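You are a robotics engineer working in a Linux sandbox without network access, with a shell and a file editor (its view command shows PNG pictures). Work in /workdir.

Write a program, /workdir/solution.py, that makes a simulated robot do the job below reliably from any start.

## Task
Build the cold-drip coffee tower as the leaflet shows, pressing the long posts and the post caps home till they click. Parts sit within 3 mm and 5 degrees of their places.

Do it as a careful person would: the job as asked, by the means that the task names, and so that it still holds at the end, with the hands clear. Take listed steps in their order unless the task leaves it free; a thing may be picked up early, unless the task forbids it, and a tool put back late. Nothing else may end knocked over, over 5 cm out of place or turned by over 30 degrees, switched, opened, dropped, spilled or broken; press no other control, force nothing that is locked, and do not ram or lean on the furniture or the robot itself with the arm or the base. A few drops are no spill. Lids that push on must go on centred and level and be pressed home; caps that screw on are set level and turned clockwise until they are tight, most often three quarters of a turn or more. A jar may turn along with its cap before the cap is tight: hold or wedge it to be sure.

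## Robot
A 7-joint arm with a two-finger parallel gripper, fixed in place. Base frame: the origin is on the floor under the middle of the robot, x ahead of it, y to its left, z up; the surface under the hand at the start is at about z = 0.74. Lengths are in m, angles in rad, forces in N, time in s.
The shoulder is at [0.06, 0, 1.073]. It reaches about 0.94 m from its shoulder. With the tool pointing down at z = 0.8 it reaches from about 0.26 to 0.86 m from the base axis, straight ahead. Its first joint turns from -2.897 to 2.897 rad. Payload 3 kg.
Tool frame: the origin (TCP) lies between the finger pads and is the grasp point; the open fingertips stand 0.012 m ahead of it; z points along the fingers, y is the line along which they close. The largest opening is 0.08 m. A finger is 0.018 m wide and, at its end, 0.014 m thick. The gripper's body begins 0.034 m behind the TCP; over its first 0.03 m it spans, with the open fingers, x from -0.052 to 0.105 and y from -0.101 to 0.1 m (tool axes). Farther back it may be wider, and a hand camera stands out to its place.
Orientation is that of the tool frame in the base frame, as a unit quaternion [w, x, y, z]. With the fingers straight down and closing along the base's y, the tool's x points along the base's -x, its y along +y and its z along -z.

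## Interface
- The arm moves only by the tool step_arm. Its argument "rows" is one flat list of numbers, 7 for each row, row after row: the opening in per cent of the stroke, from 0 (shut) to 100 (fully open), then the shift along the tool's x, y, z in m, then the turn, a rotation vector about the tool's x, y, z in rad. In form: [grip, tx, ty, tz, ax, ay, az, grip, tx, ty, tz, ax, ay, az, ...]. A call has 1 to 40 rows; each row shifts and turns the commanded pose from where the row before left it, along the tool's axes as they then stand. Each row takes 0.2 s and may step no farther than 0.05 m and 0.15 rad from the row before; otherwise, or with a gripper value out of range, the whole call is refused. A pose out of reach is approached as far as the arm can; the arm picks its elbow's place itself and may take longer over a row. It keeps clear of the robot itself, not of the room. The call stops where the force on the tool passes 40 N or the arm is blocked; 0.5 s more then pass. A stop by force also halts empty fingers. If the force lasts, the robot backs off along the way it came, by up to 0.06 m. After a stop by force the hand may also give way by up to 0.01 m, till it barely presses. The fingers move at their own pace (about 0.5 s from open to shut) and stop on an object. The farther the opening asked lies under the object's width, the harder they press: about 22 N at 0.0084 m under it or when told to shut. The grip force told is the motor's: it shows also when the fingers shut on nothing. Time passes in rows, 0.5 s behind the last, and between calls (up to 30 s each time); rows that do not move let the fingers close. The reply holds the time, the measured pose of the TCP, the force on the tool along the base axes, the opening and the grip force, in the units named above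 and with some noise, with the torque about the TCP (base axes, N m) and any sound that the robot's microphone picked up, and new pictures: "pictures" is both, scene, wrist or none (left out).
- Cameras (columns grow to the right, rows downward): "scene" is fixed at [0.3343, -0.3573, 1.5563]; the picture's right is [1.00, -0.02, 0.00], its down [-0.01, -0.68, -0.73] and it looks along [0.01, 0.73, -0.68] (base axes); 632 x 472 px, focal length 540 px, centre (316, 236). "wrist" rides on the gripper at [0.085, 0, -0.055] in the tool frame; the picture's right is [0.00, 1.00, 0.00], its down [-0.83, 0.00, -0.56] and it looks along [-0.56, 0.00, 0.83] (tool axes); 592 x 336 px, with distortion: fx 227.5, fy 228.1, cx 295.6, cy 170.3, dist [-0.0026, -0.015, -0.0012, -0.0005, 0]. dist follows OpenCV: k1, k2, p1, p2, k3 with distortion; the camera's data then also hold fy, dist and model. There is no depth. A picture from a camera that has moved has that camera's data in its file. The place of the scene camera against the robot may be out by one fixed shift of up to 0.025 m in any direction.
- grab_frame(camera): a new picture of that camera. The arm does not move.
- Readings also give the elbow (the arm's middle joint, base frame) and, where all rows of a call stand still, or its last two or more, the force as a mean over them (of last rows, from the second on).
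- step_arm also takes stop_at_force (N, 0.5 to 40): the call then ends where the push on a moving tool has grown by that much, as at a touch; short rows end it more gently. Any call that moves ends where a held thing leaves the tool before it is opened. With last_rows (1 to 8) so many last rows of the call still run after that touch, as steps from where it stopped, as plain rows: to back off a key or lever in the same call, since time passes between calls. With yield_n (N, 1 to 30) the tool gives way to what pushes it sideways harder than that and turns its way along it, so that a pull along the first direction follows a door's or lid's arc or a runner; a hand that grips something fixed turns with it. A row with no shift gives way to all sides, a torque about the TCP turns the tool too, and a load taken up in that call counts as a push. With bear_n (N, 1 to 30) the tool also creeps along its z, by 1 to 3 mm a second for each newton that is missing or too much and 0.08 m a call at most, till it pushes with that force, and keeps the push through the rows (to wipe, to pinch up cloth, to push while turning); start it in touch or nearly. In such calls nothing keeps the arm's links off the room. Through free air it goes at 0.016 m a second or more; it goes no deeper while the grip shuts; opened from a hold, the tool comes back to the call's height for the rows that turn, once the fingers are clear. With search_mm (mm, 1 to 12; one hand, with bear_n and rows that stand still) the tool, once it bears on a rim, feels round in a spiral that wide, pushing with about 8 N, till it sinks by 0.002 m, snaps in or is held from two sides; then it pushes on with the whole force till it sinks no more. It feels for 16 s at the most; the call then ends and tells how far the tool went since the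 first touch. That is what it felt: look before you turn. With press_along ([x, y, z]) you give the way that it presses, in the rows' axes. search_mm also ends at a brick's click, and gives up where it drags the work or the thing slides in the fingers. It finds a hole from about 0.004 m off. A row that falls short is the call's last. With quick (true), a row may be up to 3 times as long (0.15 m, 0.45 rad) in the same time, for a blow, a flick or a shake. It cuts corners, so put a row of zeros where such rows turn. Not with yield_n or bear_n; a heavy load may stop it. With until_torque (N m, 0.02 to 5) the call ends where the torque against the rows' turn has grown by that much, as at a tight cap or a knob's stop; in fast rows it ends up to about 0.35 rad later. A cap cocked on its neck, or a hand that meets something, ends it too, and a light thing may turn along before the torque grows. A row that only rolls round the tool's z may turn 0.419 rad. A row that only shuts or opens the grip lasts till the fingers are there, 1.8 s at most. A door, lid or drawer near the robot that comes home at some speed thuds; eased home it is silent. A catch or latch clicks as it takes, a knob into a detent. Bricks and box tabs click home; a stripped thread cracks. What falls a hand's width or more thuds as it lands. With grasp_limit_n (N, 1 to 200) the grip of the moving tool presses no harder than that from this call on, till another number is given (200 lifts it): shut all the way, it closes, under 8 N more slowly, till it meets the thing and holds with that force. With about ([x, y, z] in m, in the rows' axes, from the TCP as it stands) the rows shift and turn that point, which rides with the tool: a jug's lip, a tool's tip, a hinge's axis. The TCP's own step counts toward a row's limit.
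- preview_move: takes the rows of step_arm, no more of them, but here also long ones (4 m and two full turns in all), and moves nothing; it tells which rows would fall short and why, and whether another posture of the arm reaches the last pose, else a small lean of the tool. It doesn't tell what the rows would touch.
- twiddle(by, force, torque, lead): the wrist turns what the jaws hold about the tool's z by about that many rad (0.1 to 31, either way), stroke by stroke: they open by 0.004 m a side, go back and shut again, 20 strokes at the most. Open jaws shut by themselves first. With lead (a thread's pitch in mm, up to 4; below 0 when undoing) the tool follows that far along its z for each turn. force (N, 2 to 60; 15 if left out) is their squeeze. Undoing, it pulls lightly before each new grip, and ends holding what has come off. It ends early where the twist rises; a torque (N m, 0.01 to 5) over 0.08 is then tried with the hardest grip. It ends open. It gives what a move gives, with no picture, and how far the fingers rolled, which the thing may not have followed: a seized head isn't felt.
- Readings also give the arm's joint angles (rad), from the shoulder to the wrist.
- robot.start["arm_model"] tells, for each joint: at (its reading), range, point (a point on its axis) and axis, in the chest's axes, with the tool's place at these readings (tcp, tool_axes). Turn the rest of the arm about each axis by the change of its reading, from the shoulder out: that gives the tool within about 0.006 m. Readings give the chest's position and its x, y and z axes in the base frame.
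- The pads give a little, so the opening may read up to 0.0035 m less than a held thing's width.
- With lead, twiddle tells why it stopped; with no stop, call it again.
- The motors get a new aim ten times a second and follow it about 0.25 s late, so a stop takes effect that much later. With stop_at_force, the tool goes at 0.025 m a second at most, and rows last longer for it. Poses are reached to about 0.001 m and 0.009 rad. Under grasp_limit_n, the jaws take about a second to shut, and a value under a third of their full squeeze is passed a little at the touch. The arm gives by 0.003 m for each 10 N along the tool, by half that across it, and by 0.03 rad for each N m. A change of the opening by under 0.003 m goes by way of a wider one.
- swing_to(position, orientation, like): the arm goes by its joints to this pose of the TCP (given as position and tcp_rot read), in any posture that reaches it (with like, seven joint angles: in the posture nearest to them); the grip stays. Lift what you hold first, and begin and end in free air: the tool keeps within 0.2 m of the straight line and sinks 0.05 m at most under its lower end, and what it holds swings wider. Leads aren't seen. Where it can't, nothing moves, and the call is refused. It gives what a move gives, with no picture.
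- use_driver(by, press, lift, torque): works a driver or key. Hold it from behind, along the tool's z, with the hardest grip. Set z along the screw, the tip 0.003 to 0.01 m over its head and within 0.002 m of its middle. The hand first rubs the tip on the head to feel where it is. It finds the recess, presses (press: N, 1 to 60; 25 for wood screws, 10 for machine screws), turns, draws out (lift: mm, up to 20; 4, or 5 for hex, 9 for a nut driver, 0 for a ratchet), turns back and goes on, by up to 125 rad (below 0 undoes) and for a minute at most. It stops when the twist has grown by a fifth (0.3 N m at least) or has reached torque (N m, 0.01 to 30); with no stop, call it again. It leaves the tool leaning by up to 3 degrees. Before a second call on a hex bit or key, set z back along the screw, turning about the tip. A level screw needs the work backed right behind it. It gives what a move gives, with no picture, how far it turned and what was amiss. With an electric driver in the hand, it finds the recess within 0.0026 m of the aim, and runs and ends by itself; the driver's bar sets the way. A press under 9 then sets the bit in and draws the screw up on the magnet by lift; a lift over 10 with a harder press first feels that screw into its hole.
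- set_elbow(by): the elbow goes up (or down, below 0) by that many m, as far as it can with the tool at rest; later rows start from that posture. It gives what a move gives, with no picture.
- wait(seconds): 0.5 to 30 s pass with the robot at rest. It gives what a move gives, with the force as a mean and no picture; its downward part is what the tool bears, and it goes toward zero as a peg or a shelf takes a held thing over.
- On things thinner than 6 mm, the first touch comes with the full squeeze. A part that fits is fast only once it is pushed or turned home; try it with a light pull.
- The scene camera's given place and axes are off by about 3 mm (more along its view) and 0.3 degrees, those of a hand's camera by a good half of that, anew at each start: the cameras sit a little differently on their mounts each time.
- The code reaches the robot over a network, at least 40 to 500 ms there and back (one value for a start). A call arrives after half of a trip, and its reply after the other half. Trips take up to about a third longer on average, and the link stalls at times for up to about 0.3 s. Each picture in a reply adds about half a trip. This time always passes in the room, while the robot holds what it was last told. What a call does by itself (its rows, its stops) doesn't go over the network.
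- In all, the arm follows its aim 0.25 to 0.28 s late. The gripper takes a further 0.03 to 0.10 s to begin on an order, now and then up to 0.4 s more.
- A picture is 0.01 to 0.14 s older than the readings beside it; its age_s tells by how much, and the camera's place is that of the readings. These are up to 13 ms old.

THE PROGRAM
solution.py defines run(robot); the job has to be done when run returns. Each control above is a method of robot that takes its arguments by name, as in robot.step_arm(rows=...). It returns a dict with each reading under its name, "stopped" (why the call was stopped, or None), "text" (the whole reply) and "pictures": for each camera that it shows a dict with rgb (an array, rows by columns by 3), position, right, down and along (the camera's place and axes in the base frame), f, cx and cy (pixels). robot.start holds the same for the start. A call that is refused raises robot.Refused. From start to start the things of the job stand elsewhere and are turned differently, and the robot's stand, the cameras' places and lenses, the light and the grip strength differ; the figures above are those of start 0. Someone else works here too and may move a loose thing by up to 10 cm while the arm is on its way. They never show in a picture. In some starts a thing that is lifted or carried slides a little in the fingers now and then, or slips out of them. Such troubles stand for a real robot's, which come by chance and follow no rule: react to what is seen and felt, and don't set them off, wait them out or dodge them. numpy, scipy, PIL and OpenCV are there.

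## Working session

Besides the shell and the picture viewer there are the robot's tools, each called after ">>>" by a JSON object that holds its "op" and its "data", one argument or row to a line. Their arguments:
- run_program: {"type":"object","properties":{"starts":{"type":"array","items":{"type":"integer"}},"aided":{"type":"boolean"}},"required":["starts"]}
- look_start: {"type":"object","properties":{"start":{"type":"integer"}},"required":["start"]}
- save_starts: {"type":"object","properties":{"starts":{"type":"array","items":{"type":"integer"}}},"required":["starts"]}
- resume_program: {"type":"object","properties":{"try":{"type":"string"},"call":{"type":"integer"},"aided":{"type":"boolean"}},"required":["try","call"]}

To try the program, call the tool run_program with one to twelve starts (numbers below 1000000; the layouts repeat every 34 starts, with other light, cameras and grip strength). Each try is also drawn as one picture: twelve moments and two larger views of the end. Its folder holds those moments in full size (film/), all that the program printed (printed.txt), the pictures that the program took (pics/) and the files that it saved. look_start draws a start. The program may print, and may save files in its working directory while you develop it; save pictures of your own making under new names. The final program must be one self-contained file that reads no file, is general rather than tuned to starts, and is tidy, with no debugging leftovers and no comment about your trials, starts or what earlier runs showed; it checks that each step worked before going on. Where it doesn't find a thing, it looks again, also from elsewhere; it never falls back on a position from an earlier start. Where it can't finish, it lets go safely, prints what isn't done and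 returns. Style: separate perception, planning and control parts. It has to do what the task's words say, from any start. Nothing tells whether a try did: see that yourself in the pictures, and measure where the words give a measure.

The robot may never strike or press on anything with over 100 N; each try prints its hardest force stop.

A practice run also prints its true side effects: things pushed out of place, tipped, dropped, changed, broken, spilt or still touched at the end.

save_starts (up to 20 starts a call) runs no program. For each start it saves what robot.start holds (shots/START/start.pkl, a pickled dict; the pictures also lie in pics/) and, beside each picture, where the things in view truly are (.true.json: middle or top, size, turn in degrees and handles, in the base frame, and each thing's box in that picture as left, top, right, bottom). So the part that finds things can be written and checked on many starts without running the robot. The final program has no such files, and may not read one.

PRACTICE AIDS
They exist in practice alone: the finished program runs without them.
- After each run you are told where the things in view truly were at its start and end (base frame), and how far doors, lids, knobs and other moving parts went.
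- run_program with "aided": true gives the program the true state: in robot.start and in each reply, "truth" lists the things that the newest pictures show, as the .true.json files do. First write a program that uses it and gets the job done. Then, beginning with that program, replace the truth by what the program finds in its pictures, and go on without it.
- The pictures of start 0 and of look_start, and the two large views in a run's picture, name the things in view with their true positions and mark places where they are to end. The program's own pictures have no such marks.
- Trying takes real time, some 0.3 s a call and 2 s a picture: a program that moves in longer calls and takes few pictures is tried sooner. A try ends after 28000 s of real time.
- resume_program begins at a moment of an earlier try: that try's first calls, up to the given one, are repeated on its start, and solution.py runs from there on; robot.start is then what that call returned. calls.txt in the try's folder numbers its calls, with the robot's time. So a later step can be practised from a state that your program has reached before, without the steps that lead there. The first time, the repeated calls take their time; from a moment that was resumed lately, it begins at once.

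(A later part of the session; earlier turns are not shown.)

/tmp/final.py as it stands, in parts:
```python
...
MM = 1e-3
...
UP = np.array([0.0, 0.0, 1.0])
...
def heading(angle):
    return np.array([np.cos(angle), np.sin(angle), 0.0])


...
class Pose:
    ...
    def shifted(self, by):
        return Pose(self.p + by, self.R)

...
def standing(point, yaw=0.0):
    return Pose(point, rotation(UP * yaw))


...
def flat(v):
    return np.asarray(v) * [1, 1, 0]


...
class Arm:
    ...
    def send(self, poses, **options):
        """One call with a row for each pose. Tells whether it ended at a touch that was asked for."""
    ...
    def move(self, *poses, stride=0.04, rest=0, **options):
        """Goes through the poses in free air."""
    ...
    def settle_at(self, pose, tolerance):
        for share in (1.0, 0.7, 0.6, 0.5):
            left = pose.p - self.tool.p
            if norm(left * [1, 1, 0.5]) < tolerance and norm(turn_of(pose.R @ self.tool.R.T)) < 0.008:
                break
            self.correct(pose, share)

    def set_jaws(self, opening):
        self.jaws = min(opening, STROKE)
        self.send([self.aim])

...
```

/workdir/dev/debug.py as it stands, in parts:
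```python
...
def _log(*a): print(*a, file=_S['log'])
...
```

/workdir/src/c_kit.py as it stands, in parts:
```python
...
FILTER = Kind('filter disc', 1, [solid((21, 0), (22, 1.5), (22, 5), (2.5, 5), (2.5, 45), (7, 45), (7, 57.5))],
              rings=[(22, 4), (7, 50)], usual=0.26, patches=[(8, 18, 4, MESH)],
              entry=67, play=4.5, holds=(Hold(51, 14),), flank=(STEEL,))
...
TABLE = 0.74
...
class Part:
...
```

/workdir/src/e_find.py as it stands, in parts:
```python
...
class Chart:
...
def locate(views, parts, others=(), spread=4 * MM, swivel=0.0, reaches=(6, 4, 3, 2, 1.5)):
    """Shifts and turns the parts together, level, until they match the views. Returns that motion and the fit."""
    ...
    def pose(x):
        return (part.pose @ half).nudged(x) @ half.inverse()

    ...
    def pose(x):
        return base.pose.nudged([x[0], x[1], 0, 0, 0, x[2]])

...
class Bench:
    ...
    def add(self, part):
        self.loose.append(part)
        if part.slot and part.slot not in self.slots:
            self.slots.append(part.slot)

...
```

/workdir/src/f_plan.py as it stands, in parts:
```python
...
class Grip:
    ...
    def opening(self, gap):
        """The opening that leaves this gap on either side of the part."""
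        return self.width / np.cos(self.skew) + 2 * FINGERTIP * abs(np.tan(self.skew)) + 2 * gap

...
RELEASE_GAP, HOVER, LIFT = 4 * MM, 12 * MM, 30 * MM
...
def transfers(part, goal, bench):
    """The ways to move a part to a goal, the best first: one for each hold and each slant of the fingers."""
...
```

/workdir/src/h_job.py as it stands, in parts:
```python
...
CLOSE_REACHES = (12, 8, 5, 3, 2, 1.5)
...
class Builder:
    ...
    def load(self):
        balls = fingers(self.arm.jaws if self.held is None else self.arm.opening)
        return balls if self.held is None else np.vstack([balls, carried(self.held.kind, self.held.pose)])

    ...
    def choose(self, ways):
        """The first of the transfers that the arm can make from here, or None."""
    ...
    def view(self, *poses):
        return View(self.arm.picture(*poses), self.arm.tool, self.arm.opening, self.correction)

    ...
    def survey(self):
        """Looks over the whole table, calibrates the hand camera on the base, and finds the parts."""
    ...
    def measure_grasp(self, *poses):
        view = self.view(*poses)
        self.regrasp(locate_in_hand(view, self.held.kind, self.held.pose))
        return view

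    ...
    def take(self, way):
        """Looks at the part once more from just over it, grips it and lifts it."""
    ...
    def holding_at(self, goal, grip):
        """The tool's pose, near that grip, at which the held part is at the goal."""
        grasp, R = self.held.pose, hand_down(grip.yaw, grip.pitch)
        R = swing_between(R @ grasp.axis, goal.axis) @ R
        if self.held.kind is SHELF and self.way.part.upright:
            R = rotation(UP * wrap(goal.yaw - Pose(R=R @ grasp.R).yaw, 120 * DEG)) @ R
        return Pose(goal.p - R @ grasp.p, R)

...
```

```bash
cd /workdir && sed -n 1,147p src/c_kit.py; cat dev/offs.py; ls runs/043_start170
```

```text
@dataclass
class Hold:
    """Where the fingers take a part, in mm: how low on it they reach, its width there, and how far off its axis."""
    height: float
    width: float
    offset: float = 0


@dataclass(eq=False)
class Kind:
    """One sort of part. Its measures are in mm, heights counted from its foot.

    rings are circles (radius, height) that stand out in a picture from above, and
    patches are areas (inner radius, outer radius, height, tint) of a known colour.
    """
    name: str
    count: int
    lathes: list
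    patches: list
    rings: list = ()
    usual: float = 0    # the score that its rings and patches usually reach
    raised: float = 0   # how far its foot stands over the table before it is used
    entry: float = 0    # how deep it sinks into its seat
    play: float = 3     # how far from the middle of its seat it may show and yet be in it
    holds: tuple = ()   # for when it stands upright
    spare: tuple = ()   # more holds, for when it has fallen over
    flank: tuple = ()   # more tints, which show when it has fallen over
    brass: tuple = ()   # the heights of fittings that look like a post cap

    @property
    def height(self):
        return max(lathe.high for lathe in self.lathes)

    @property
    def radius(self):
        return max(lathe.radius for lathe in self.lathes)

    @property
    def stands(self):
        """Whether it can stand on the table by itself."""
        return self.corners[0, 0] > 8 * MM

    @property
    def slender(self):
        return self.height > 4 * self.radius

    @property
    def tints(self):
        return {tint for *_, tint in self.patches} | set(self.flank)

    @cached_property
    def corners(self):
        return np.vstack([lathe.corners for lathe in self.lathes if not lathe.hollow])

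    def hull(self, count):
        """Rings of that many points round its corners."""
        return np.array([r * heading(2 * np.pi * k / count) + z * UP
                         for r, z in self.corners if r for k in range(count)])


# Tints against the white table: lightness, red over blue, and green over both, as logarithms.
WALNUT, CORK, BRASS, THIN_BRASS = (-1.22, 0.47, -0.04), (-0.47, 0.57, 0.05), (-0.6, 0.9, 0.25), (-0.5, 0.6, 0.18)
BLACK, STEEL, MESH = (-1.5, -0.06, -0.02), (-0.59, -0.05, -0.01), (-0.24, 0.04, 0.01)
GLASS, DEEP_GLASS, COLLAR = (-0.22, -0.05, 0.02), (-0.41, -0.04, 0.02), (-1.0, -0.04, 0.0)

SOCKETS = np.array([66 * heading(k * 120 * DEG) for k in range(3)])

BASE = Kind('tower base', 1,
            [Lathe([(84, 3), (84, 22), (39.8, 22), (39.8, 17), (0, 17), (0, 3)]), *(bore(5.1, 22, s) for s in SOCKETS)],
            rings=[(84, 20), (39, 20)], usual=0.55, patches=[(44, 78, 20, WALNUT), (0, 34, 20, CORK)])
SHELF = Kind('round shelf', 2,
             [Lathe([(84, 0), (84, 12), (28.3, 12), (28.3, 0)]), *(bore(5.7, 12, s) for s in SOCKETS)],
             rings=[(84, 8), (28, 8)], usual=0.68, patches=[(34, 78, 8, WALNUT)],
             holds=(Hold(2.5, 55.7, -56.2), Hold(2.5, 55.7, 56.2)), entry=25)
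LONG_POST = Kind('long post', 3,
                 [solid((3.8, 0), (5, 1.5), (5, 13), (10, 13), (10, 164), (5, 164), (5, 187), (3.3, 189))],
                 patches=[(0, 5, 45, WALNUT), (0, 5, 95, WALNUT), (0, 5, 155, WALNUT)],
                 raised=5, entry=13, holds=(Hold(165, 10),),
                 spare=tuple(Hold(z, 20) for z in (16, 40, 65, 90, 115, 143)))
SHORT_POST = Kind('short post', 3,
                  [solid((10, 0), (10, 16), (10, 106), (5, 106), (5, 127), (3.3, 129), marks=(1,))],
                  patches=[(0, 5, 32, WALNUT), (0, 5, 82, WALNUT)],
                  raised=18, entry=13, brass=(8,), holds=(Hold(108, 10),),
                  spare=tuple(Hold(z, 20) for z in (4, 25, 45, 65, 86)))
NEEDLE = Kind('valve needle', 1, [solid((0.5, 0), (3, 8), (3, 108), (8, 108), (8, 126.5), (6.5, 127.5))],
              patches=[(0, 5, 116, BRASS)], raised=4, entry=107, play=4.5, holds=(Hold(111, 16),),
              spare=tuple(Hold(z, 6) for z in (12, 30, 60, 88)), flank=(THIN_BRASS,), brass=(117,))
CAP = Kind('post cap', 3, [solid((10, 0), (10, 17), (5.6, 22))],
           rings=[(10, 8)], usual=0.25, patches=[(0, 7, 8, BRASS)], holds=(Hold(3, 20),), entry=11)
FILTER = Kind('filter disc', 1, [solid((21, 0), (22, 1.5), (22, 5), (2.5, 5), (2.5, 45), (7, 45), (7, 57.5))],
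              rings=[(22, 4), (7, 50)], usual=0.26, patches=[(8, 18, 4, MESH)],
              entry=67, play=4.5, holds=(Hold(51, 14),), flank=(STEEL,))
SHOWER_LID = Kind('shower lid', 1,
                  [Lathe([(22, 0), (23, 1.5), (23, 7), (28, 7), (28, 19), (25, 19), (21, 3), (0, 3), (0, 0)],
                         marks=(5,))],
                  rings=[(24.5, 20)], usual=0.55, patches=[(0, 20, 14, STEEL)], holds=(Hold(8, 56),), entry=7)
FUNNEL_LID = Kind('funnel lid', 1, [solid((20, 0), (22, 2), (22, 8), (27.8, 8), (27.8, 19), (26.8, 20))],
                  rings=[(28, 14)], usual=0.65, patches=[(0, 23, 14, BLACK)], holds=(Hold(9, 55),), entry=8)
FLASK_LID = Kind('flask lid', 1,
                 [solid((20, 0), (22, 2), (22, 8), (28.8, 8), (28.8, 19), (27.8, 20)), bore(4.5, 20, (0, 0, 0))],
                 rings=[(29, 14)], usual=0.62, patches=[(7, 24, 14, WALNUT)], holds=(Hold(9, 57),), entry=8)
CARAFE = Kind('glass carafe', 1,
              [solid((36, 0), (38.8, 3), (38.8, 52), (32, 70), (25.8, 86.3), (25.8, 105), marks=(5,), clear=True)],
              rings=[(38, 4), (38.8, 50), (25, 100)], usual=0.35, patches=[(0, 30, 50, GLASS)],
              holds=(Hold(91, 51.6),), entry=5)
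CYLINDER = Kind('grounds cylinder', 1,
                [Lathe([(34, 17.6), (34, 25.3), (27.6, 25.3), (27.6, 17.6)]),
                 solid((27.5, 25.3), (27.5, 74.6), marks=(1,), clear=True)],
                rings=[(34, 20), (27, 75)], usual=0.33, patches=[(28, 33, 20, COLLAR), (0, 20, 50, DEEP_GLASS)],
                entry=17.5, holds=(Hold(58, 55),), spare=(Hold(28, 55), Hold(43, 55)))
FLASK = Kind('water flask', 1,
             [Lathe([(34.1, 15.3), (34.1, 21), (27.5, 21), (27.5, 15.3)]),
              solid((27.7, 21), (33.5, 27), (41.2, 38), (45.7, 48), (45.5, 58), (44.1, 68), (36.4, 78), (27.2, 87.7),
                    (27.2, 104.6), marks=(8,), clear=True)],
             rings=[(34, 20), (45.7, 50), (26.5, 100)], usual=0.26, patches=[(0, 38, 50, GLASS)],
             entry=15.3, holds=(Hold(90, 54.4),), flank=(COLLAR,), brass=(5, 15))

KINDS = [BASE, SHELF, LONG_POST, SHORT_POST, FLASK, CARAFE, CYLINDER,
         FUNNEL_LID, FLASK_LID, SHOWER_LID, FILTER, NEEDLE, CAP]
POSTS = (LONG_POST, SHORT_POST)   # one that shows beside its seat only leans in it
RACK_SLOTS = [(LONG_POST, -38, 56), (LONG_POST, 22, 56), (LONG_POST, 82, 56),
              (SHORT_POST, -56, 0), (SHORT_POST, 0, 0), (SHORT_POST, 56, 0), (NEEDLE, 109, 0)]
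# The rack as upright columns (u, v, top, radius): its plate, the pins for the short posts and the boss for the needle.
RACK_TOP = np.array([*((u, 28, 18, 50) for u in np.linspace(-28, 82, 6)),
                     *((27 + u * (105 - r), 28 + v * (50 - r), 18, r)
                       for u in (-1, 1) for v in (-1, 1) for r in (6, 20)),
                     *((u, 0, 30, 4.5) for u in (-56, 0, 56)), (109, 0, 52, 9)])
TABLE = 0.74
STROKE = 0.08
UPRIGHT = 12 * DEG


@dataclass(eq=False)
class Part:
    kind: Kind
    pose: Pose           # of its foot
    slot: tuple = None   # its place in the rack, while it stands there

    @property
    def middle(self):
        return self.pose(UP * self.kind.height / 2)

    @property
    def upright(self):
        return self.pose.lean < UPRIGHT
import re,glob,sys,numpy as np
np.set_printoptions(precision=1,suppress=True,linewidth=200)
num=lambda s:np.array(s.split(),float)
R={}
for f in sorted(sum([glob.glob(f'runs/{r}_*/log.txt') for r in sys.argv[1].split(',')],[])):
    for blk in open(f).read().split('TAKE ')[1:]:
        m=re.match(r'(.*?) call .* at \[(.*?)\] lean 0 pitch (-?\d+)->(-?\d+) turn (-?\d+)->(-?\d+).* goal \[(.*?)\]',blk)
        if not m or 'TROUBLE' in blk or num(m[7])[2]<1: continue
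        k=m[1]; g=num(m[7]); a=np.arctan2(g[1],g[0]-60)+np.radians(float(m[6])); A=np.array([[np.cos(a),np.sin(a)],[-np.sin(a),np.cos(a)]])
        loc=re.findall(r'locate '+k+r' \[(.*?)\] sup ([\d.]+)',blk); tw=re.findall(r'locate tower\d+ \[(.*?)\]',blk); ih=re.findall(r'firm \[.*?\] foot \[(.*?)\]',blk); ft=re.findall(r'feel .* foot \[(.*?)\]',blk)
        if len(loc)<2: continue
        R.setdefault(k,[]).append(np.r_[A@num(loc[-1][0])[:2],A@num(tw[-1])[:2],A@num(tw[0])[:2],sum(num(x) for x in ih)[:2],A@(num(ft[-1])-g-[*num(tw[0])[:2],0])[:2]])
        if k in sys.argv[2:]: print(f.split('/')[1],R[k][-1],m[3],m[6],loc[-1][1])
print('part after (along camera, left); tower after; tower before; in-hand foot (tool x,y); last foot - goal')
for k,v in R.items(): print('%-17s'%k,np.mean(v,0),'sd',np.std(v,0))
calls.txt
film
film.png
log.txt
pics
printed.txt
solution.py
state_end.pkl
v000.pkl
v001.pkl
v002.pkl
v003.pkl
v004.pkl
v005.pkl
v006.pkl
v007.pkl
v008.pkl
v009.pkl
v010.pkl
v011.pkl
v012.pkl
v013.pkl
v014.pkl
v015.pkl
v016.pkl
v017.pkl
v018.pkl
v019.pkl
v020.pkl
v021.pkl
v022.pkl
v023.pkl
v024.pkl
v025.pkl
v026.pkl
v027.pkl
v028.pkl
v029.pkl
v030.pkl
v031.pkl
v032.pkl
v033.pkl
v034.pkl
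v035.pkl
v036.pkl
v037.pkl
v038.pkl
v039.pkl
v040.pkl
v041.pkl
v042.pkl
v043.pkl
v044.pkl
v045.pkl
v046.pkl
v047.pkl
v048.pkl
v049.pkl
v050.pkl
v051.pkl
v052.pkl
v053.pkl
v054.pkl
v055.pkl
v056.pkl
v057.pkl
v058.pkl
v059.pkl
v060.pkl
v061.pkl
v062.pkl
v063.pkl
v064.pkl
v065.pkl
v066.pkl
v067.pkl
v068.pkl
v069.pkl
v070.pkl
v071.pkl
v072.pkl
v073.pkl
v074.pkl
v075.pkl
v076.pkl
v077.pkl
v078.pkl
v079.pkl
v080.pkl
v081.pkl
v082.pkl
v083.pkl
v084.pkl
v085.pkl
v086.pkl
v087.pkl
v088.pkl
v089.pkl
v090.pkl
v091.pkl
v092.pkl
v093.pkl
v094.pkl
v095.pkl
v096.pkl
v097.pkl
v098.pkl
```

```bash
cd /workdir && python dev/offs.py 043,042,041 'filter disc'; awk '/TAKE grounds/,/TAKE shower/' runs/043_start170/log.txt | cut -c1-220
```

```text
041_start149 [-0.8  0.3 -0.1  0.1 -0.1  0.1 -0.5 -0.4  0.9  1.7] 0 -4 0.76
041_start150 [ 0.4  1.  -0.1  0.1 -0.1  0.2  0.1  0.6 -0.6 -1.5] 0 -4 0.69
041_start151 [-0.9 -0.1 -0.1 -0.1  0.2 -0.1  0.4  0.3 -0.6 -1.2] 0 0 0.65
041_start152 [-0.1 -0.1 -0.1  0.1  0.1  0.1 -0.3 -0.5  0.4  0.2] 0 2 0.75
041_start153 [-0.   0.4 -0.1  0.1  0.2 -0.1 -0.2 -0.1 -0.  -0. ] 0 3 0.68
041_start154 [-0.3  2.5 -0.1  0.1 -0.  -0.2 -0.2  0.5 -0.4  0.3] 0 2 0.64
041_start156 [-0.4 -0.  -0.2  0.1  0.3 -0.2  0.  -1.2  0.  -0.2] 0 2 0.57
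041_start157 [-0.4  0.   0.   0.1 -0.1  0.2 -0.2  0.  -0.8  0.9] 0 4 0.61
041_start158 [-1.4  0.4 -0.2 -0.  -0.   0.1  0.4  0.3  1.1  0.3] 0 1 0.64
041_start159 [-3.2 -0.5 -0.3  0.   0.8 -0.  -0.1  0.8 -1.3 -0.7] -10 4 0.51
041_start160 [-0.6  0.3 -0.1  0.1  0.2 -0.   0.3 -0.3  0.4  1.2] 0 2 0.76
042_start118 [-0.2 -1.1  0.1  0.1 -0.2 -0.1 -0.3 -0.7 -0.9  0.4] 0 2 0.73
042_start139 [-1.   0.9  0.1  0.3 -0.1 -0.1  0.3  0.3 -0.   0.9] 0 -3 0.65
042_start151 [-0.2  0.1 -0.   0.2  0.1 -0.1 -0.2 -0.6  0.1 -0.1] 0 0 0.58
042_start153 [-1.  -0.6 -0.  -0.1 -0.1  0.3  0.3  0.6 -0.9 -0.4] 0 3 0.61
042_start155 [-0.1  0.7  0.1  0.2  0.  -0.1  1.1  1.1  0.   0.8] 0 0 0.62
042_start156 [-0.1  0.7  0.1  0.2  0.  -0.2  0.2 -0.6  0.7 -0.8] 0 2 0.57
042_start161 [ 0.1  0.   0.1  0.1  0.1 -0.2  0.1  0.   0.6  0.8] 0 0 0.64
042_start162 [-1.1 -2.1 -0.1 -0.1  0.1  0.1 -0.2  1.   0.6 -0. ] 0 1 0.72
043_start163 [-1.8  0.5 -0.4  0.1  0.5 -0.2 -0.9 -0.6 -0.6 -0.4] 0 -4 0.56
043_start164 [-1.1 -0.  -0.1 -0.  -0.   0.5 -0.2  0.3  0.9 -1.4] 0 -3 0.72
043_start165 [-0.4  1.6 -0.3 -0.3  0.3 -0.   0.3  1.5 -0.8 -0.4] 0 4 0.72
043_start166 [-3.5 -0.4 -0.1  0.2  0.5  0.  -0.9 -0.4 -1.4 -1.2] -20 1 0.65
043_start167 [-0.2 -0.2 -0.1 -0.3  0.3 -0.2 -0.7  0.  -0.6  0.3] 0 -4 0.71
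043_start168 [-1.2  0.6 -0.1 -0.1  0.3  0.1 -0.9  0.9  0.9 -0.6] -10 -4 0.50
043_start169 [-1.2  0.4 -0.3  0.4  0.3 -0.2 -0.4 -1.4  0.7 -0.2] 0 4 0.71
043_start170 [-0.7  1.7 -0.1 -0.1 -0.3  0.   0.3  0.5  0.1 -0. ] 0 -4 0.66
part after (along camera, left); tower after; tower before; in-hand foot (tool x,y); last foot - goal
long post         [ 0.2  0.1  0.1 -0.  -0.   0.  -0.1 -0.   0.2  0.1] sd [0.4 0.3 0.2 0.2 0.3 0.2 0.7 0.7 0.6 0.7]
glass carafe      [-0.7  0.1  0.1  0.2 -0.1 -0.  -0.6  0.1 -0.1  0.1] sd [0.5 0.6 0.3 0.3 0.4 0.2 0.8 0.7 0.6 0.7]
funnel lid        [-0.1 -0.1  0.   0.  -0.2  0.2  0.3  0.4  0.1 -0. ] sd [0.5 0.6 0.2 0.3 0.3 0.3 1.  0.9 0.5 0.5]
round shelf       [-0.  -0.2 -0.  -0.2  0.1  0.2  0.1 -0.1 -0.1 -0.1] sd [0.5 0.5 0.5 0.5 0.2 0.3 0.9 0.9 0.6 0.7]
grounds cylinder  [-0.5 -0.3 -0.  -0.1 -0.   0.1  0.   0.2 -0.1 -0.2] sd [0.6 0.6 0.2 0.2 0.2 0.2 0.4 0.8 0.5 0.7]
filter disc       [-0.8  0.3 -0.1  0.1  0.1 -0.  -0.1  0.1 -0.1 -0.1] sd [0.9 0.9 0.1 0.2 0.2 0.2 0.5 0.7 0.7 0.8]
shower lid        [-0.6  0.1 -0.1 -0.   0.1  0.  -0.2  0.2 -0.1  0.2] sd [0.5 0.5 0.2 0.2 0.2 0.2 0.6 0.8 0.4 0.5]
short post        [-0.6  0.2 -0.1 -0.   0.  -0.  -0.2 -0.1  0.1  0.1] sd [0.6 0.5 0.2 0.2 0.3 0.2 0.8 0.8 0.6 0.6]
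post cap          [-0.1  0.1  0.  -0.  -0.   0.1 -0.3  0.1  0.4  0.1] sd [0.5 0.3 0.2 0.2 0.3 0.3 0.6 0.7 0.5 0.5]
water flask       [ 0.2  0.1  0.1 -0.   0.  -0.   0.7  0.1 -0.   0.3] sd [0.7 0.8 0.2 0.2 0.2 0.3 0.9 0.7 0.7 0.8]
flask lid         [-0.2 -0.1 -0.1 -0.1 -0.2  0.1 -0.4  0.2  0.1 -0. ] sd [0.5 0.4 0.4 0.2 0.2 0.2 0.6 0.8 0.5 0.4]
valve needle      [-0.8  0.8  0.   0.1  0.1 -0.1 -0.4 -0.6  0.2  0.9] sd [0.9 0.8 0.2 0.2 0.4 0.2 0.6 0.8 1.1 0.9]
TAKE grounds cylinder call 179 t 393 at [467.6 108.3   0. ] lean 0 pitch 0->0 turn -5->-4 hold 58 skew 0 cost 0.3 goal [414.2 435.3 168. ] lean 0
    v47 locate grounds cylinder [0.7 0.4 0. ] sup 0.87 n 370
    settle 0.6/6
    v48 slide [-0.   0.  -0.9]
    v48 inhand firm [ -0.5   1.1   0.  -11.6   2.9   0. ] foot [ 0.6  0.4 -0. ] sup 0.91 n 392 w 53.9
    v48 inhand loose [ -0.6   1.4   0.  -18.3   1.    0. ] foot [ 0.6  0.3 -0. ] sup 0.94 n 390 w 53.9
    feel 0 mm 8.0 N free F [ 0.1 -0.2 -1.2] w 53.9 foot [467.9 108.9  30.7]
    v49 inhand firm [ 0.4 -0.4 -0.  -2.8 -3.5 -0. ] foot [-0.6 -0.7  0. ] sup 0.82 n 389 w 53.9
    v49 inhand loose [ 0.5 -0.3 -0.  -5.5 -2.6 -0. ] foot [-0.5 -0.8  0. ] sup 0.81 n 390 w 53.9
    v49 locate tower7 [-0.1 -0.   1.5] sup 0.87 n 430
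    feel -16 mm 3.5 N free F [-0.3 -0.3 -1.6] w 53.9 foot [414.2 435.6 186.9]
    settle 0.3/5
    feel -19 mm 3.5 N free F [ 0.1 -0.8 -1. ] w 53.9 foot [414.6 436.2 168.3]
    v50 locate grounds cylinder [ 0.5  0.7 -0. ] sup 0.87 n 260
    v50 locate tower8 [ 0.1  0.3 -0.9] sup 0.79 n 705
TAKE filter disc call 195 t 427 at [129.9 575.2   0. ] lean 0 pitch 0->0 turn -3->-4 hold 51 skew 0 cost 3.0 goal [414.4 435.8 192. ] lean 0
    v51 locate filter disc [-0.3  1.1 -0. ] sup 0.78 n 149
    settle 0.8/2
    v52 inhand firm [ 0.1  0.1 -0.   1.  -1.3  0. ] foot [-0.2 -0.2  0. ] sup 0.90 n 153 w 13.0
    v52 inhand loose [  3.3   9.3 -12.2  20.7  16.5   0. ] foot [-10.8  -0.4  12.2] sup 0.59 n 142 w 13.0
    feel 0 mm 8.0 N free F [-0.1 -0.2 -0.2] w 13.0 foot [130.2 576.1  29.3]
    v53 inhand firm [-0.9 -0.4 -0.   1.1 -1.3 -0. ] foot [0.5 0.7 0. ] sup 0.82 n 153 w 13.0
    v53 inhand loose [-1.  -0.5 -0.1  4.4 -4.2 -0. ] foot [0.4 0.7 0.1] sup 0.85 n 152 w 13.0
    v53 locate tower8 [-0.2 -0.2  1.5] sup 0.86 n 514
    feel -14 mm 3.5 N free F [-0.5  0.5  0.6] w 13.0 foot [414.6 436.3 244.2]
    settle 0.3/3 0.6/3
    feel -52 mm 3.5 N free F [-0.5 -0.2 -0.7] w 13.0 foot [414.3 435.7 192.6]
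    settle 1.0/8 0.7/3 0.5/3 0.5/3
    v54 locate filter disc [-1.7  0.6  0. ] sup 0.66 n 92
    v54 locate tower9 [-0.  -0.1 -1.7] sup 0.82 n 701
TAKE shower lid call 217 t 472 at [ 42.  499.8   0. ] lean 0 pitch 0->0 turn -2->-4 hold 8 skew 0 cost 2.2 goal [414.2 435.5 236. ] lean 0
```

```bash
cd /workdir && cat src/g_arm.py; grep -n "def fingers" -B3 -A16 src/*.py; grep -n "RELEASE_GAP" src/*.py; python - <<'E'
import json,glob
f=sorted(glob.glob('shots/*/pics/*scene*.true.json')+glob.glob('shots/*/*scene*.true.json'))[0]
d=json.load(open(f))
print(f); print(json.dumps(d)[:3000])
E
```

```text
# ============================================================== control

class Trouble(Exception):
    """A step did not work. place is where to look for the cause, if not under the hand."""

    def __init__(self, message, place=None):
        super().__init__(message)
        self.place = place


class Dropped(Trouble):
    """The part has left the fingers."""


class Lost(Exception):
    """A part that the job needs cannot be found."""


class Arm:
    """Moves the tool, and keeps track of what it was told and of what it felt and heard."""

    def __init__(self, robot):
        self.robot = robot
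        self.clicks = 0     # joints heard to click home, less those heard to come loose
        self.note(robot.start)
        self.aim = self.tool
        self.jaws = STROKE

    def note(self, reply):
        self.reply = reply
        w, x, y, z = reply['tcp_rot']
        self.tool = Pose(reply['position'], Rotation.from_quat([x, y, z, w]).as_matrix())
        self.force = np.array(reply.get('mean force', reply['contact_force']))
        self.opening = reply['grip_width']
        for line in reply['text'].splitlines():
            if line.startswith('heard:'):
                self.clicks += line.count('snap') - line.count('pop')

    def rows(self, poses):
        rows = []
        for last, pose in zip([self.aim] + poses, poses):
            step = last.inverse() @ pose
            rows += [100 * self.jaws / STROKE, *step.p, *turn_of(step.R)]
        return [float(number) for number in rows]

    def can_follow(self, poses):
        """Whether the arm's joints would let the tool go through the poses."""
        picked = np.unique(np.linspace(0, len(poses) - 1, 38).round().astype(int))
        try:
            preview = self.robot.preview_move(rows=self.rows([poses[i] for i in picked]))
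        except self.robot.Refused:
            return False
        return 'row' not in preview.get('would fall short', '')

    def send(self, poses, **options):
        """One call with a row for each pose. Tells whether it ended at a touch that was asked for."""
        try:
            self.note(self.robot.step_arm(rows=self.rows(poses), **options))
        except self.robot.Refused as refusal:
            raise Trouble(f'the arm refused a move ({refusal})') from refusal
        stopped, text = self.reply['stopped'], self.reply['text']
        if not stopped and 'out of reach' not in text:
            self.aim = poses[-1]
            return False
        self.aim = self.tool
        if 'left the tool' in text:
            raise Dropped('the part slipped out of the fingers')
        if 'as was asked' not in text:
            raise Trouble(f'the arm was stopped ({stopped or "out of reach"})')
        return True

    def steps(self, poses, stride):
        steps = []
        for last, pose in zip([self.aim] + poses, poses):
            count = int(max(norm(pose.p - last.p) / stride, norm(turn_of(last.R.T @ pose.R)) / 0.14)) + 1
            steps += [between(last, pose, (k + 1) / count) for k in range(count)]
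        return steps

    def move(self, *poses, stride=0.04, rest=0, **options):
        """Goes through the poses in free air."""
        steps = self.steps(list(poses), stride) + [poses[-1]] * rest
        while len(steps) > 40:
            self.send(steps[:30])
            self.raise_elbow()
            steps = steps[30:]
        self.send(steps, **options)

    def raise_elbow(self):
        """Turns of the wrist swing the elbow aside and down. This brings it back to where the plans take it to be."""
        if self.reply['elbow'][2] < arm_joints(self.tool)[1][2] - 6 * MM:
            self.note(self.robot.set_elbow(by=0.3))

    @property
    def twisted(self):
        angles = self.reply['joint angles']
        return abs(angles[2]) > 1.2 or abs(angles[4]) > 2.0

    def swing_to(self, pose):
        """Swings the arm by its joints to a pose, in the posture in which all its hinges are level."""
        x, y, z, w = Rotation.from_matrix(pose.R).as_quat().tolist()
        like = [azimuth(pose.p), 0.0, 0.0, 1.8, 0.0, 1.3, 0.0]
        with suppress(self.robot.Refused):
            self.note(self.robot.swing_to(position=pose.p.tolist(), orientation=[w, x, y, z], like=like))
            self.aim = self.tool

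    def climb(self, height):
        """Feels its way up toward that height, a stretch at a time where the joints are at their ends."""
        for _ in range(25):
            began = self.tool.p[2]
            try:
                self.feel(max(height - began, 0) * UP, 12, stride=0.01)
                break
            except Trouble:
                if self.tool.p[2] < began + 1 * MM:
                    break

    def feel(self, shift, force, stride=0.002):
        """Goes straight on, slowly, until the shift is made or the tool meets that force. Tells whether it did."""
        steps = self.steps([self.aim.shifted(shift)], stride) if norm(shift) > 0.5 * MM else []
        return any(self.send(steps[k:k + 40], stop_at_force=force) for k in range(0, len(steps), 40))

    def correct(self, pose, share=1.0):
        """Makes the move that the readings show to be left to a pose nearby, or a share of it."""
        self.move(Pose(self.aim.p + share * (pose.p - self.tool.p),
                       rotation(share * turn_of(pose.R @ self.tool.R.T)) @ self.aim.R), stride=0.02, rest=1)

    def sink_to(self, pose, force):
        """Goes level to over a pose nearby and feels its way down to it. Tells whether it met something."""
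        down = max(self.tool.p[2] - pose.p[2], 0) * UP
        self.correct(pose.shifted(down))
        return self.feel(-down, force, stride=0.005)

    def settle_at(self, pose, tolerance):
        for share in (1.0, 0.7, 0.6, 0.5):
            left = pose.p - self.tool.p
            if norm(left * [1, 1, 0.5]) < tolerance and norm(turn_of(pose.R @ self.tool.R.T)) < 0.008:
                break
            self.correct(pose, share)

    def set_jaws(self, opening):
        self.jaws = min(opening, STROKE)
        self.send([self.aim])

    def picture(self, *poses, stride=0.04):
        """What the hand camera shows once the tool has gone through the poses and come to rest."""
        self.move(*(poses or [self.aim]), stride=stride, rest=3 if poses else 0, pictures='wrist')
        if norm(self.aim.p - self.tool.p) > 4 * MM or norm(turn_of(self.aim.R @ self.tool.R.T)) > 0.015:
            self.aim = self.tool
        return self.reply['pictures']['wrist']
src/f_plan.py-87-LIMB = np.array([(0, -5, 58), (0, 35, 58), (0, 78, 58), (60, 85, 52), (120, 75, 55), (180, 35, 68), (250, 0, 75)]) * MM
src/f_plan.py-88-
src/f_plan.py-89-
src/f_plan.py:90:def fingers(opening):
src/f_plan.py-91-    return np.vstack([lattice((-9, 9), side * (opening / MM / 2 + np.array(thickness)), (z,))
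src/f_plan.py-92-                      for side in (-1, 1) for z, thickness in ((12, (0, 14)), (-6, (17,)), (-22, (26,)))])
src/f_plan.py-93-
src/f_plan.py-94-
src/f_plan.py-95-def carried(kind, grasp):
src/f_plan.py-96-    """A held part as balls in the tool's axes. grasp is the part's pose in those axes."""
src/f_plan.py-97-    rim = np.array([0 * UP] + [kind.radius * heading(angle) for angle in np.arange(16) * np.pi / 8])
src/f_plan.py-98-    points = np.vstack([rim, rim[::2] + kind.height * UP, np.linspace(0, kind.height, 6)[:, None] * UP])
src/f_plan.py-99-    return np.c_[grasp(points), np.zeros(len(points))]
src/f_plan.py-100-
src/f_plan.py-101-
src/f_plan.py-102-def placed(balls, tool):
src/f_plan.py-103-    return np.hstack([tool(balls[:, :3]), balls[:, 3:]])
src/f_plan.py-104-
src/f_plan.py-105-
src/f_plan.py-106-def robot_balls(tool):
src/f_plan.py:247:RELEASE_GAP, HOVER, LIFT = 4 * MM, 12 * MM, 30 * MM
src/f_plan.py:369:            put_costs = [grip_cost(arrived, grip, there, RELEASE_GAP, rise, bench.shunned) for grip in puts]
src/h_job.py:282:        arm.set_jaws(self.way.put.opening(RELEASE_GAP))
shots/0/pics/000_scene.true.json
{"time_s": 0.0, "things": [{"name": "tower base", "centre": [0.413, 0.434, 0.751], "size": [0.168, 0.168, 0.022], "yaw": -43.0, "tilt": 0, "foot_top_z": [0.74, 0.762], "box": [312, 228, 393, 292]}, {"name": "short post", "centre": [0.544, 0.336, 0.822], "size": [0.02, 0.02, 0.129], "yaw": -32.0, "tilt": 0, "foot_top_z": [0.758, 0.887], "box": [417, 243, 435, 295]}, {"name": "short post", "centre": [0.591, 0.306, 0.822], "size": [0.02, 0.02, 0.129], "yaw": -32.0, "tilt": 0, "foot_top_z": [0.758, 0.887], "box": [444, 255, 465, 307]}, {"name": "short post", "centre": [0.639, 0.276, 0.822], "size": [0.02, 0.02, 0.129], "yaw": -32.0, "tilt":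 0, "foot_top_z": [0.758, 0.887], "box": [472, 266, 495, 319]}, {"name": "round shelf", "centre": [0.289, 0.687, 0.746], "size": [0.168, 0.168, 0.012], "yaw": -44.0, "tilt": 0, "foot_top_z": [0.74, 0.752], "box": [261, 165, 330, 211]}, {"name": "round shelf", "centre": [-0.057, 0.729, 0.746], "size": [0.168, 0.168, 0.012], "yaw": 21.0, "tilt": 0, "foot_top_z": [0.74, 0.752], "box": [122, 157, 191, 202]}, {"name": "glass carafe", "centre": [0.512, 0.233, 0.792], "size": [0.076, 0.076, 0.105], "yaw": 8.0, "tilt": 0, "foot_top_z": [0.74, 0.845], "box": [392, 292, 438, 357]}, {"name": "funnel lid", "centre": [0.278, 0.376, 0.75], "size": [0.054, 0.054, 0.02], "yaw": 48.0, "tilt": 0, "foot_top_z": [0.74, 0.76], "box": [274, 267, 301, 292]}, {"name": "grounds cylinder", "centre": [0.467, 0.107, 0.777], "size": [0.066, 0.066, 0.075], "yaw": 148.0, "tilt": 0, "foot_top_z": [0.74, 0.815], "box": [377, 363, 419, 417]}, {"name": "filter disc", "centre": [0.129, 0.574, 0.769], "size": [0.044, 0.044, 0.058], "yaw": -62.0, "tilt": 0, "foot_top_z": [0.74, 0.798], "box": [215, 199, 235, 226]}, {"name": "shower lid", "centre": [0.042, 0.499, 0.749], "size": [0.056, 0.056, 0.019], "yaw": -53.0, "tilt": 0, "foot_top_z": [0.74, 0.759], "box": [167, 229, 194, 251]}, {"name": "water flask", "centre": [0.643, 0.104, 0.792], "size": [0.088, 0.088, 0.105], "yaw": 35.0, "tilt": 0, "foot_top_z": [0.74, 0.845], "box": [479, 353, 540, 417]}, {"name": "flask lid", "centre": [0.2, 0.827, 0.75], "size": [0.056, 0.056, 0.02], "yaw": 119.0, "tilt": 0, "foot_top_z": [0.74, 0.76], "box": [251, 145, 273, 162]}, {"name": "valve needle", "centre": [0.683, 0.247, 0.807], "size": [0.016, 0.016, 0.127], "yaw": -32.0, "tilt": 1, "foot_top_z": [0.744, 0.871], "box": [508, 283, 525, 318]}, {"name": "long post", "centre":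 [0.589, 0.373, 0.839], "size": [0.02, 0.02, 0.189], "yaw": -32.0, "tilt": 0, "foot_top_z": [0.745, 0.934], "box": [437, 209, 460, 280]}, {"name": "post cap", "centre": [0.222, 0.403, 0.751], "size": [0.02, 0.02, 0.022], "yaw": 125.0, "tilt": 0, "foot_top_z": [0.74, 0.762], "box": [256, 265, 266, 278]}]}
```

```bash
cd /workdir && cat dev/debug.py | cut -c1-260; cat dev/mk.sh; for r in runs/0[0-3]*; do [ -f $r/solution.py ] && echo "$r $(grep -h 'Step(FILTER' $r/solution.py | tr -s ' ')"; done | awk '{k=$0; sub(/^[^ ]* /,"",k); if(k!=p) print; p=k}'
```

```text
# ---- development logging
import pickle as _pk, sys as _sys, time as _time, traceback as _tb, functools as _ft
np.set_printoptions(precision=1, suppress=True, linewidth=200)
_S = dict(n=0, calls=0, depth=0, b=None, log=None)
def _log(*a): print(*a, file=_S['log'])
def _wrap(owner, name, after):
    get = (lambda: owner[name]) if isinstance(owner, dict) else (lambda: getattr(owner, name))
    f = get()
    def g(*a, **k):
        r = f(*a, **k); after(r, *a, **k); return r
    owner.__setitem__(name, g) if isinstance(owner, dict) else setattr(owner, name, g)
def _before(owner, name, before):
    f = getattr(owner, name)
    def g(*a, **k):
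        before(*a, **k); return f(*a, **k)
    setattr(owner, name, g)
def _mm(p): return (p - [0, 0, TABLE]) * 1e3
def _desc(p): return '%s %s lean %.0f to %.0f%s' % (p.kind.name, _mm(p.pose.p), p.pose.lean / DEG, np.arctan2(p.pose.axis[1], p.pose.axis[0]) / DEG, ' slot' * bool(p.slot))
def _state(b):
    P = lambda p: (p.kind.name, p.pose.p, p.pose.R, p.slot and p.slot[1:])
    return dict(tower=[P(p) for p in b.bench.tower], loose=[P(p) for p in b.bench.loose], held=b.held and P(b.held), clutter=b.bench.clutter, corr=b.correction,
                rack=b.bench.rack and (b.bench.rack.p, b.bench.rack.R), spots=b.bench.spots, slots=[(k.name, u, v) for k, u, v in b.bench.slots], clicks=b.arm.clicks)
def _view(v, b, *a):
    p = dict(b.arm.reply['pictures']['wrist']); p['png'] = cv2.imencode('.png', p.pop('rgb'))[1]
    v.n = _S['n']; _S['n'] += 1
    _pk.dump(dict(p, tcp=b.arm.tool.p, R=b.arm.tool.R, w=b.arm.opening, state=_state(b), call=_S['calls'], truth=b.arm.reply.get('truth')), open(f'v{v.n:03d}.pkl', 'wb'))
_wrap(Builder, 'view', _view)
_note = Arm.note
def _n(self, reply):
    _note(self, reply); _S['calls'] += 1
    for l in reply['text'].splitlines():
        if l.startswith('heard:'): _log('      HEARD', l[6:], 'net', self.clicks, 'call', _S['calls'] - 1, 'F', self.force, 'z %.1f' % ((self.tool.p[2] - TABLE) * 1e3))
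    if (reply['stopped'] and 'as was asked' not in reply['text'] or 'out of reach' in reply['text']) and not _S.get('elbow'): _log('      STOP call', _S['calls'] - 1, [l for l in reply['text'].splitlines() if l.split(':')[0] not in ('t', 'tcp_rot', 'torque', '
Arm.note = _n
def _loc(r, views, parts, *a, **k):
    if len(views) == 1: _log(f'    v{getattr(views[0], "n", -1)} locate', parts[0].kind.name if len(parts) == 1 else f'tower{len(parts)}', r[1].x * 1e3, 'sup %.2f n %d' % (r[1].support, r[1].count))
_wrap(globals(), 'locate', _loc)
_wrap(globals(), 'fit_in_hand', lambda r, v, kind, g, sp, reaches: reaches[0] != 7 and _log(f'    v{v.n} inhand', 'firm' if sp[2] < .001 else 'loose', r[1].x * 1e3, 'foot', (r[0].p - g.p) * 1e3, 'sup %.2f n %d w %.1f' % (r[1].support, r[1].count, v.opening * 1
_wrap(globals(), 'slide_in_hand', lambda r, v, kind, g: norm(r) > 0 and _log(f'    v{v.n}', 'SLIDE' if norm(r) > .002 else 'slide', r * 1e3))
_before(Builder, 'shove', lambda b, part: _log('  SHOVE', _desc(part)))
_wrap(globals(), 'find_astray', lambda r, views, kind, *a: _log('  ASTRAY', kind.name, 'views', [v.n for v in views], '->', r and _desc(r)))
def _corr(r, arm, pose, share=1.0): _S.setdefault('res', []).append('%.1f/%.0f' % (norm((pose.p - arm.tool.p) * [1, 1, .5]) * 1e3, norm(turn_of(pose.R @ arm.tool.R.T)) * 1e3))
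_wrap(Arm, 'correct', _corr)
_wrap(Arm, 'settle_at', lambda *a: _log('    settle', *_S.pop('res', [])))
def _can(r, arm, poses): _log('    preview', r); _S['calls'] += 1
_wrap(Arm, 'can_follow', _can)
_wrap(globals(), 'calibrate', lambda r, *a: _log('calibrate', r[0] * 1e3, 'base', r[1].p * 1e3, 'sup %.2f' % r[2].support))
def _feel(r, arm, shift, force, *a, **k):
    b = _S['b']
    if r or (b.held and shift[2] < 0 and force != 5) or force > 5:
        _log('    feel %.0f mm %.1f N' % (shift[2] * 1e3, force), 'touch' if r else 'free', 'F', arm.force, 'w %.1f' % (arm.opening * 1e3), *(('foot', _mm((arm.tool @ b.held.pose).p)) if b.held else ('tip', _mm(arm.tool([0, 0, FINGERTIP])))))
_wrap(Arm, 'feel', _feel)
def _t(b, way):
    a, c = way.take.on(way.part), way.put.on(Part(way.part.kind, way.goal))
    _log(f'TAKE {way.part.kind.name} call {_S["calls"] - 1} t {b.arm.reply["t"]:.0f} at', _mm(way.part.pose.p), 'lean %.0f pitch %.0f->%.0f turn %.0f->%.0f hold %d skew %.0f cost %.1f goal' % (way.part.pose.lean / DEG, way.take.pitch / DEG, way.put.pitch / DEG
_before(Builder, 'take', _t)
_wrap(Bench, 'take_in', lambda r, bench, chart, *a, **k: _log('  take_in', len(chart.views), 'views; missing', [k.name for k in bench.missing()]))
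_wrap(Bench, 'check', lambda r, bench, views, place: _log('  CHECK views', [v.n for v in views], 'at', _mm(place), 'missing', [k.name for k in bench.missing()]))
_wrap(Bench, 'follow_tower', lambda r, bench, views: _log('  follow_tower', r, _mm(bench.tower[0].pose.p)))
_wrap(Bench, 'add', lambda r, bench, part: _log('  ADD', _desc(part)))
_ti = Trouble.__init__
def _tinit(self, *a):
    _ti(self, *a); _log('  TROUBLE', a[:1], 'call', _S['calls'] - 1)
Trouble.__init__ = _tinit
_before(Builder, 'press', lambda b, part, forces, clicks: _log('  PRESS', part.kind.name, _mm(part.pose(UP * part.kind.height)), forces))
_wrap(Builder, '__init__', lambda r, b, robot: _S.update(b=b))
_run = run
def run(robot):
    _S['log'] = open('log.txt', 'w', buffering=1); t = _time.process_time()
    try: _run(robot)
    except Exception: _log(_tb.format_exc()); print('EXCEPTION')
    finally:
        b = _S['b']; _pk.dump(_state(b), open('state_end.pkl', 'wb')); _log('END cpu %.0f s, t %.0f, calls %d, tower %d, clicks %d' % (_time.process_time() - t, b.arm.reply['t'], _S['calls'], len(b.bench.tower), b.arm.clicks))
def _re(arm):
    j = arm.reply['joint angles']; d = (arm_joints(arm.tool)[1][2] - arm.reply['elbow'][2]) * 1e3
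    _S['elbow'] = 1
    if d > 25 or abs(j[2]) > 1.2: _log('    elbow low %.0f' % d, np.array(j))
_before(Arm, 'raise_elbow', _re)
_wrap(Arm, 'raise_elbow', lambda *a: _S.update(elbow=0))
_wrap(Arm, 'swing_to', lambda r, arm, pose: _log('    UNTWIST', np.array(arm.reply['joint angles'])))
def _traced(name):
    f = getattr(Builder, name)
    def g(b):
        try: return f(b)
        except (Trouble, Lost): raise
        except Exception: _log(_tb.format_exc()); raise
    setattr(Builder, name, g)
for _name in ('build', 'free_hand', 'withdraw'): _traced(_name)
_wrap(globals(), 'seated', lambda r, views, part, others, support: (r is None or len(views) > 1) and _log('    seated', part.kind.name, len(views), r and (r.p - part.pose.p) * 1e3))
#!/bin/bash
cd /workdir; cat src/*.py dev/debug.py $@ > solution.py; python -c "import solution" && echo built
runs/020_start3  Step(FILTER, CYLINDER, 174, drop=16.5),
runs/025_start1  Step(FILTER, CYLINDER, 174, drop=18),
runs/039_start133  Step(FILTER, CYLINDER, 174, drop=18, lead=1),
```

```bash
cd /workdir && sed -n 240,400p src/f_plan.py
```

```text
        return squared_up(part.kind, self.on(part).inverse() @ part.pose)


YAWS = np.arange(36) * 10 * DEG
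PITCHES = np.array([0, 10, -10, 20, -20, 27, -27, 34, -34, 42, -42]) * DEG
SLANTS, STEEPEST = np.arange(-180, 180, 4) * DEG, 66 * DEG
SKEWS = np.array([12, -12, 24, -24, 36, -36, 48, -48]) * DEG
RELEASE_GAP, HOVER, LIFT = 4 * MM, 12 * MM, 30 * MM
UNDER_SHELF = TABLE + 0.16
EASY = 24   # the cost up to which a fallen part is set upright straight away


def jaw_gap(part):
    """The room between a part and each finger on the way down. Fallen parts tend to lie close to other things."""
    return 9 * MM if part.upright else 4.5 * MM


def grips_for(pose, slant, hold, skew=0.0):
    """The grips in which the fingers close level, and meet a part in this pose at that slant to its axis."""
    if np.sin(pose.lean) < np.sin(UPRIGHT):
        options = [] if skew else [(pose.yaw + YAWS, wrap(slant - np.pi * (pose.axis[2] < 0)))]
    else:
        toward = np.arctan2(pose.axis[1], pose.axis[0]) + skew
        options = [([toward], wrap(slant - pose.lean)), ([toward + np.pi], wrap(slant + pose.lean))]
    return [Grip(yaw, pitch, hold, skew) for yaws, pitch in options if abs(pitch) < STEEPEST for yaw in yaws]


def grip_choices(part, level):
    """The slants, holds and skews worth trying on a part; level says that it is upright and is to stay so."""
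    if level:
        return list(product(PITCHES, part.kind.holds, [0.0]))
    holds = part.kind.holds + part.kind.spare
    return [*product(SLANTS, holds, [0.0]), *product(SLANTS[::3], holds, SKEWS if part.kind.slender else ())]


def can_slide(part, pose, others):
    """Whether a part can slide or swing to this pose without running into anything."""
    spine = np.array([(0, 0, z, part.kind.radius) for z in np.linspace(0, part.kind.height, 12)])
    before, *after = (clearances(placed(spine, between(part.pose, pose, share)), others) for share in (0, 0.5, 1))
    return np.all(np.min(after, 0) > np.minimum(before - 3 * MM, 0))


def way_out(part, tower):
    """The level shift, along its own length, that takes a fallen part out from under the tower's shelves."""
    if part.upright or not any(other.kind is SHELF and other.pose.p[2] > part.middle[2] for other in tower):
        return 0 * UP
    spine = flat(part.pose(np.linspace(0, part.kind.height, 12)[:, None] * UP) - tower[0].pose.p)
    outward = unit(flat(part.pose.axis))
    outward *= np.sign(outward @ spine.mean(0))
    covered = SHELF.radius + part.kind.radius
    if np.linalg.norm(spine, axis=1).min() > covered + 2 * MM:
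        return 0 * UP
    return next((length * outward for length in np.arange(0, 0.3, 0.005)
                 if np.linalg.norm(spine + length * outward, axis=1).min() > covered + 0.012), 0 * UP)


def grip_cost(part, grip, others, gap, rise, shunned=()):
    """How awkward and how tight a grip on a part is; infinite if it cannot be had.

    The hand has to be able to rise that far from it, and then far enough to take the part over its neighbours.
    shunned are poses of the tool at which something went wrong before.
    """
    tool = grip.on(part)
    turn = attitude(tool)[0]
    if not WRIST_TURN[0] <= turn <= WRIST_TURN[1] or headroom(tool) < rise or elbow_room(tool) < ELBOW_ROOM:
        return np.inf
    body, tips = robot_balls(tool), placed(fingers(grip.opening(gap)), tool.shifted(5 * MM * UP))
    beside_part = placed(body, part.pose.inverse())
    beside_part[:, 2] = np.where(beside_part[:, 2] < 0, part.kind.height - beside_part[:, 2], beside_part[:, 2])
    play = 10 * MM * min(abs(grip.pitch), 0.4)
    clear = np.concatenate([np.minimum(clearances(body, others) - play, clearances(tips, others)),
                            clearances(beside_part, columns_of([Part(part.kind, Pose())])) - play,
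                            [(body[:, 2] - body[:, 3]).min() - TABLE - play]])
    if clear.min() < 2 * MM or grip.skew and not can_slide(part, tool @ grip.grasp(part), others):
        return np.inf
    load = placed(carried(part.kind, grip.grasp(part)), tool)
    lifted = np.vstack([body, load]) if all(clearances(load, others) > 0) else body
    if headroom(tool) < rise_needed(lifted, others, 0.02):
        return np.inf
    tight = 8 * np.sort(np.exp(-clear / (7 * MM)))[-5:].sum()
    stretched = np.exp((norm(arm_joints(tool)[0] - SHOULDER) - LONGEST_REACH) / 0.01)
    tried = sum(6 * np.exp(-(norm(pose.p - tool.p) / 0.06) ** 2 - (norm(pose.R - tool.R) / 0.6) ** 2)
                for pose in shunned)
    lever = 25 * norm(flat(tool.p - part.middle)) * (not part.upright)
    return tight + stretched + tried + lever + (turn / np.pi) ** 2 + 40 * straightness(tool) + grip.slant_cost


@dataclass
class Transfer:
    """A part, where it is to go, the grips at both ends, and the tool's way between them."""
    part: Part
    goal: Pose
    take: Grip
    put: Grip
    cost: float
    path: list


def close_to(columns, point):
    return columns[np.hypot(*(columns[:, :2] - point[:2]).T) < 0.45]


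def can_take(part, bench):
    near = close_to(obstacles(bench, part), part.middle)
    return any(np.isfinite(grip_cost(part, grip, near, jaw_gap(part), 0.04))
               for choice in grip_choices(part, part.upright) for grip in grips_for(part.pose, *choice))


def transfers(part, goal, bench):
    """The ways to move a part to a goal, the best first: one for each hold and each slant of the fingers."""
    kind, columns, arrived = part.kind, obstacles(bench, part), Part(part.kind, goal)
    here, there = close_to(columns, part.middle), close_to(columns, goal.p)
    level, out = part.upright and arrived.upright, way_out(part, bench.tower)
    freed = Part(kind, part.pose.shifted(out + LIFT * UP))
    pairs = [(grips_for(part.pose, slant, hold, skew), grips_for(goal, slant, hold))
             for slant, hold, skew in grip_choices(part, level)]
    choices = [(sum(min(grip.slant_cost for grip in grips) for grips in pair), *pair) for pair in pairs if all(pair)]
    found = []
    for least, takes, puts in [*sorted(choices, key=lambda choice: choice[0]), (np.inf, [], [])]:
        while found and found[0][0] < least + 1:
            cost, take, put = found.pop(0)
            tool = take.on(part)
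            path = route(tool.shifted(out), put.on(arrived), columns, carried(kind, take.grasp(part)), low=True)
            if path:
                yield Transfer(part, goal, take, put, cost, [tool, tool.shifted(out), *path])
        costs = [grip_cost(part, grip, here, jaw_gap(part), 0.04, bench.shunned)
                 if not out.any() or np.isfinite(grip_cost(freed, grip, here, 0, 0)) else np.inf for grip in takes]
        if np.isfinite(costs).any():
            rise = kind.entry * MM + HOVER
            put_costs = [grip_cost(arrived, grip, there, RELEASE_GAP, rise, bench.shunned) for grip in puts]
            costs = np.add.outer(costs, put_costs)
            if kind is SHELF and level:
                costs[np.subtract.outer(range(len(takes)), range(len(puts))) % (len(YAWS) // 3) > 0] = np.inf
            i, j = np.unravel_index(np.argmin(costs), costs.shape)
            if np.isfinite(costs[i, j]):
                found = sorted([*found, (costs[i, j], takes[i], puts[j])], key=lambda option: option[0])


def ways_to_fit(step, bench):
    """The ways to do a step. A fallen part goes first, then those near the tower, which hinders more as it grows."""
    parts = [part for part in bench.loose if part.kind is step.kind and (part.upright or step.kind is not SHELF)]
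    for part in sorted(parts, key=lambda part: (part.upright, norm(part.pose.p - bench.tower[0].pose.p))):
        for seat in sorted(seats(step, bench.tower), key=lambda pose: -norm(pose.p - part.pose.p)):
            yield from transfers(part, seat.shifted(step.drop * MM * UP), bench)


def imagined(bench, gone=(), come=()):
    """The bench as it would be without some of its loose parts, and with others."""
    other = copy(bench)
    other.loose = [part for part in bench.loose if part not in gone] + list(come)
    return other


def stranded(bench):
    """The parts that the hand could not bring to the tower from where they are when their turn comes."""
    future, found = bench, []
    for step in steps_left(bench.tower):
        way = next(ways_to_fit(step, future), None)
        part = way.part if way else next((part for part in future.loose if part.kind is step.kind), None)
        if part and not way:
            found.append(part)
```

```bash
cd /workdir && cat > dev/exp_release.py <<'E'

def _exp(b):
    b.survey(); arm = b.arm
    home = next(p for p in b.bench.loose if p.kind is FILTER).pose
    for k in range(40):
        variant = 'ABCD'[k % 4]
        part = next(p for p in b.bench.loose if p.kind is FILTER)
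        way = b.choose(transfers(part, standing(flat(home.p) + TABLE * UP + np.r_[np.random.uniform(-.004, .004, 2), 0]), b.bench))
        b.take(way)
        drop = 18 * MM
        arm.settle_at(b.holding_at(way.goal.shifted(drop * UP), way.put), 0.4 * MM)
        b.measure_grasp()
        before = arm.tool @ b.held.pose
        if variant == 'B':
            arm.send([arm.aim] * 3, grasp_limit_n=2)
        if variant == 'D':
            arm.set_jaws(12 * MM)
        b.held = None
        arm.jaws = way.put.opening(1.5 * MM if variant == 'C' else RELEASE_GAP)
        arm.send([arm.aim] * 3)
        v = b.view()
        laid = Part(FILTER, standing(flat(before.p) + TABLE * UP))
        motion, fit = locate([v], [laid], b.bench.parts, 4 * MM, 0, CLOSE_REACHES)
        laid.pose = motion @ laid.pose
        axes = np.array([heading(way.put.yaw), heading(way.put.yaw + np.pi / 2)])
        _log('EXP', variant, '%.2f %.2f' % tuple(axes @ (laid.pose.p - before.p) * 1e3), 'sup %.2f' % fit.support)
        arm.send([arm.aim], grasp_limit_n=200)
        arm.move(arm.aim.shifted(0.02 * UP))
        b.bench.add(laid)
Builder.build = _exp
E
bash dev/mk.sh dev/exp_release.py
```

```text
built
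```

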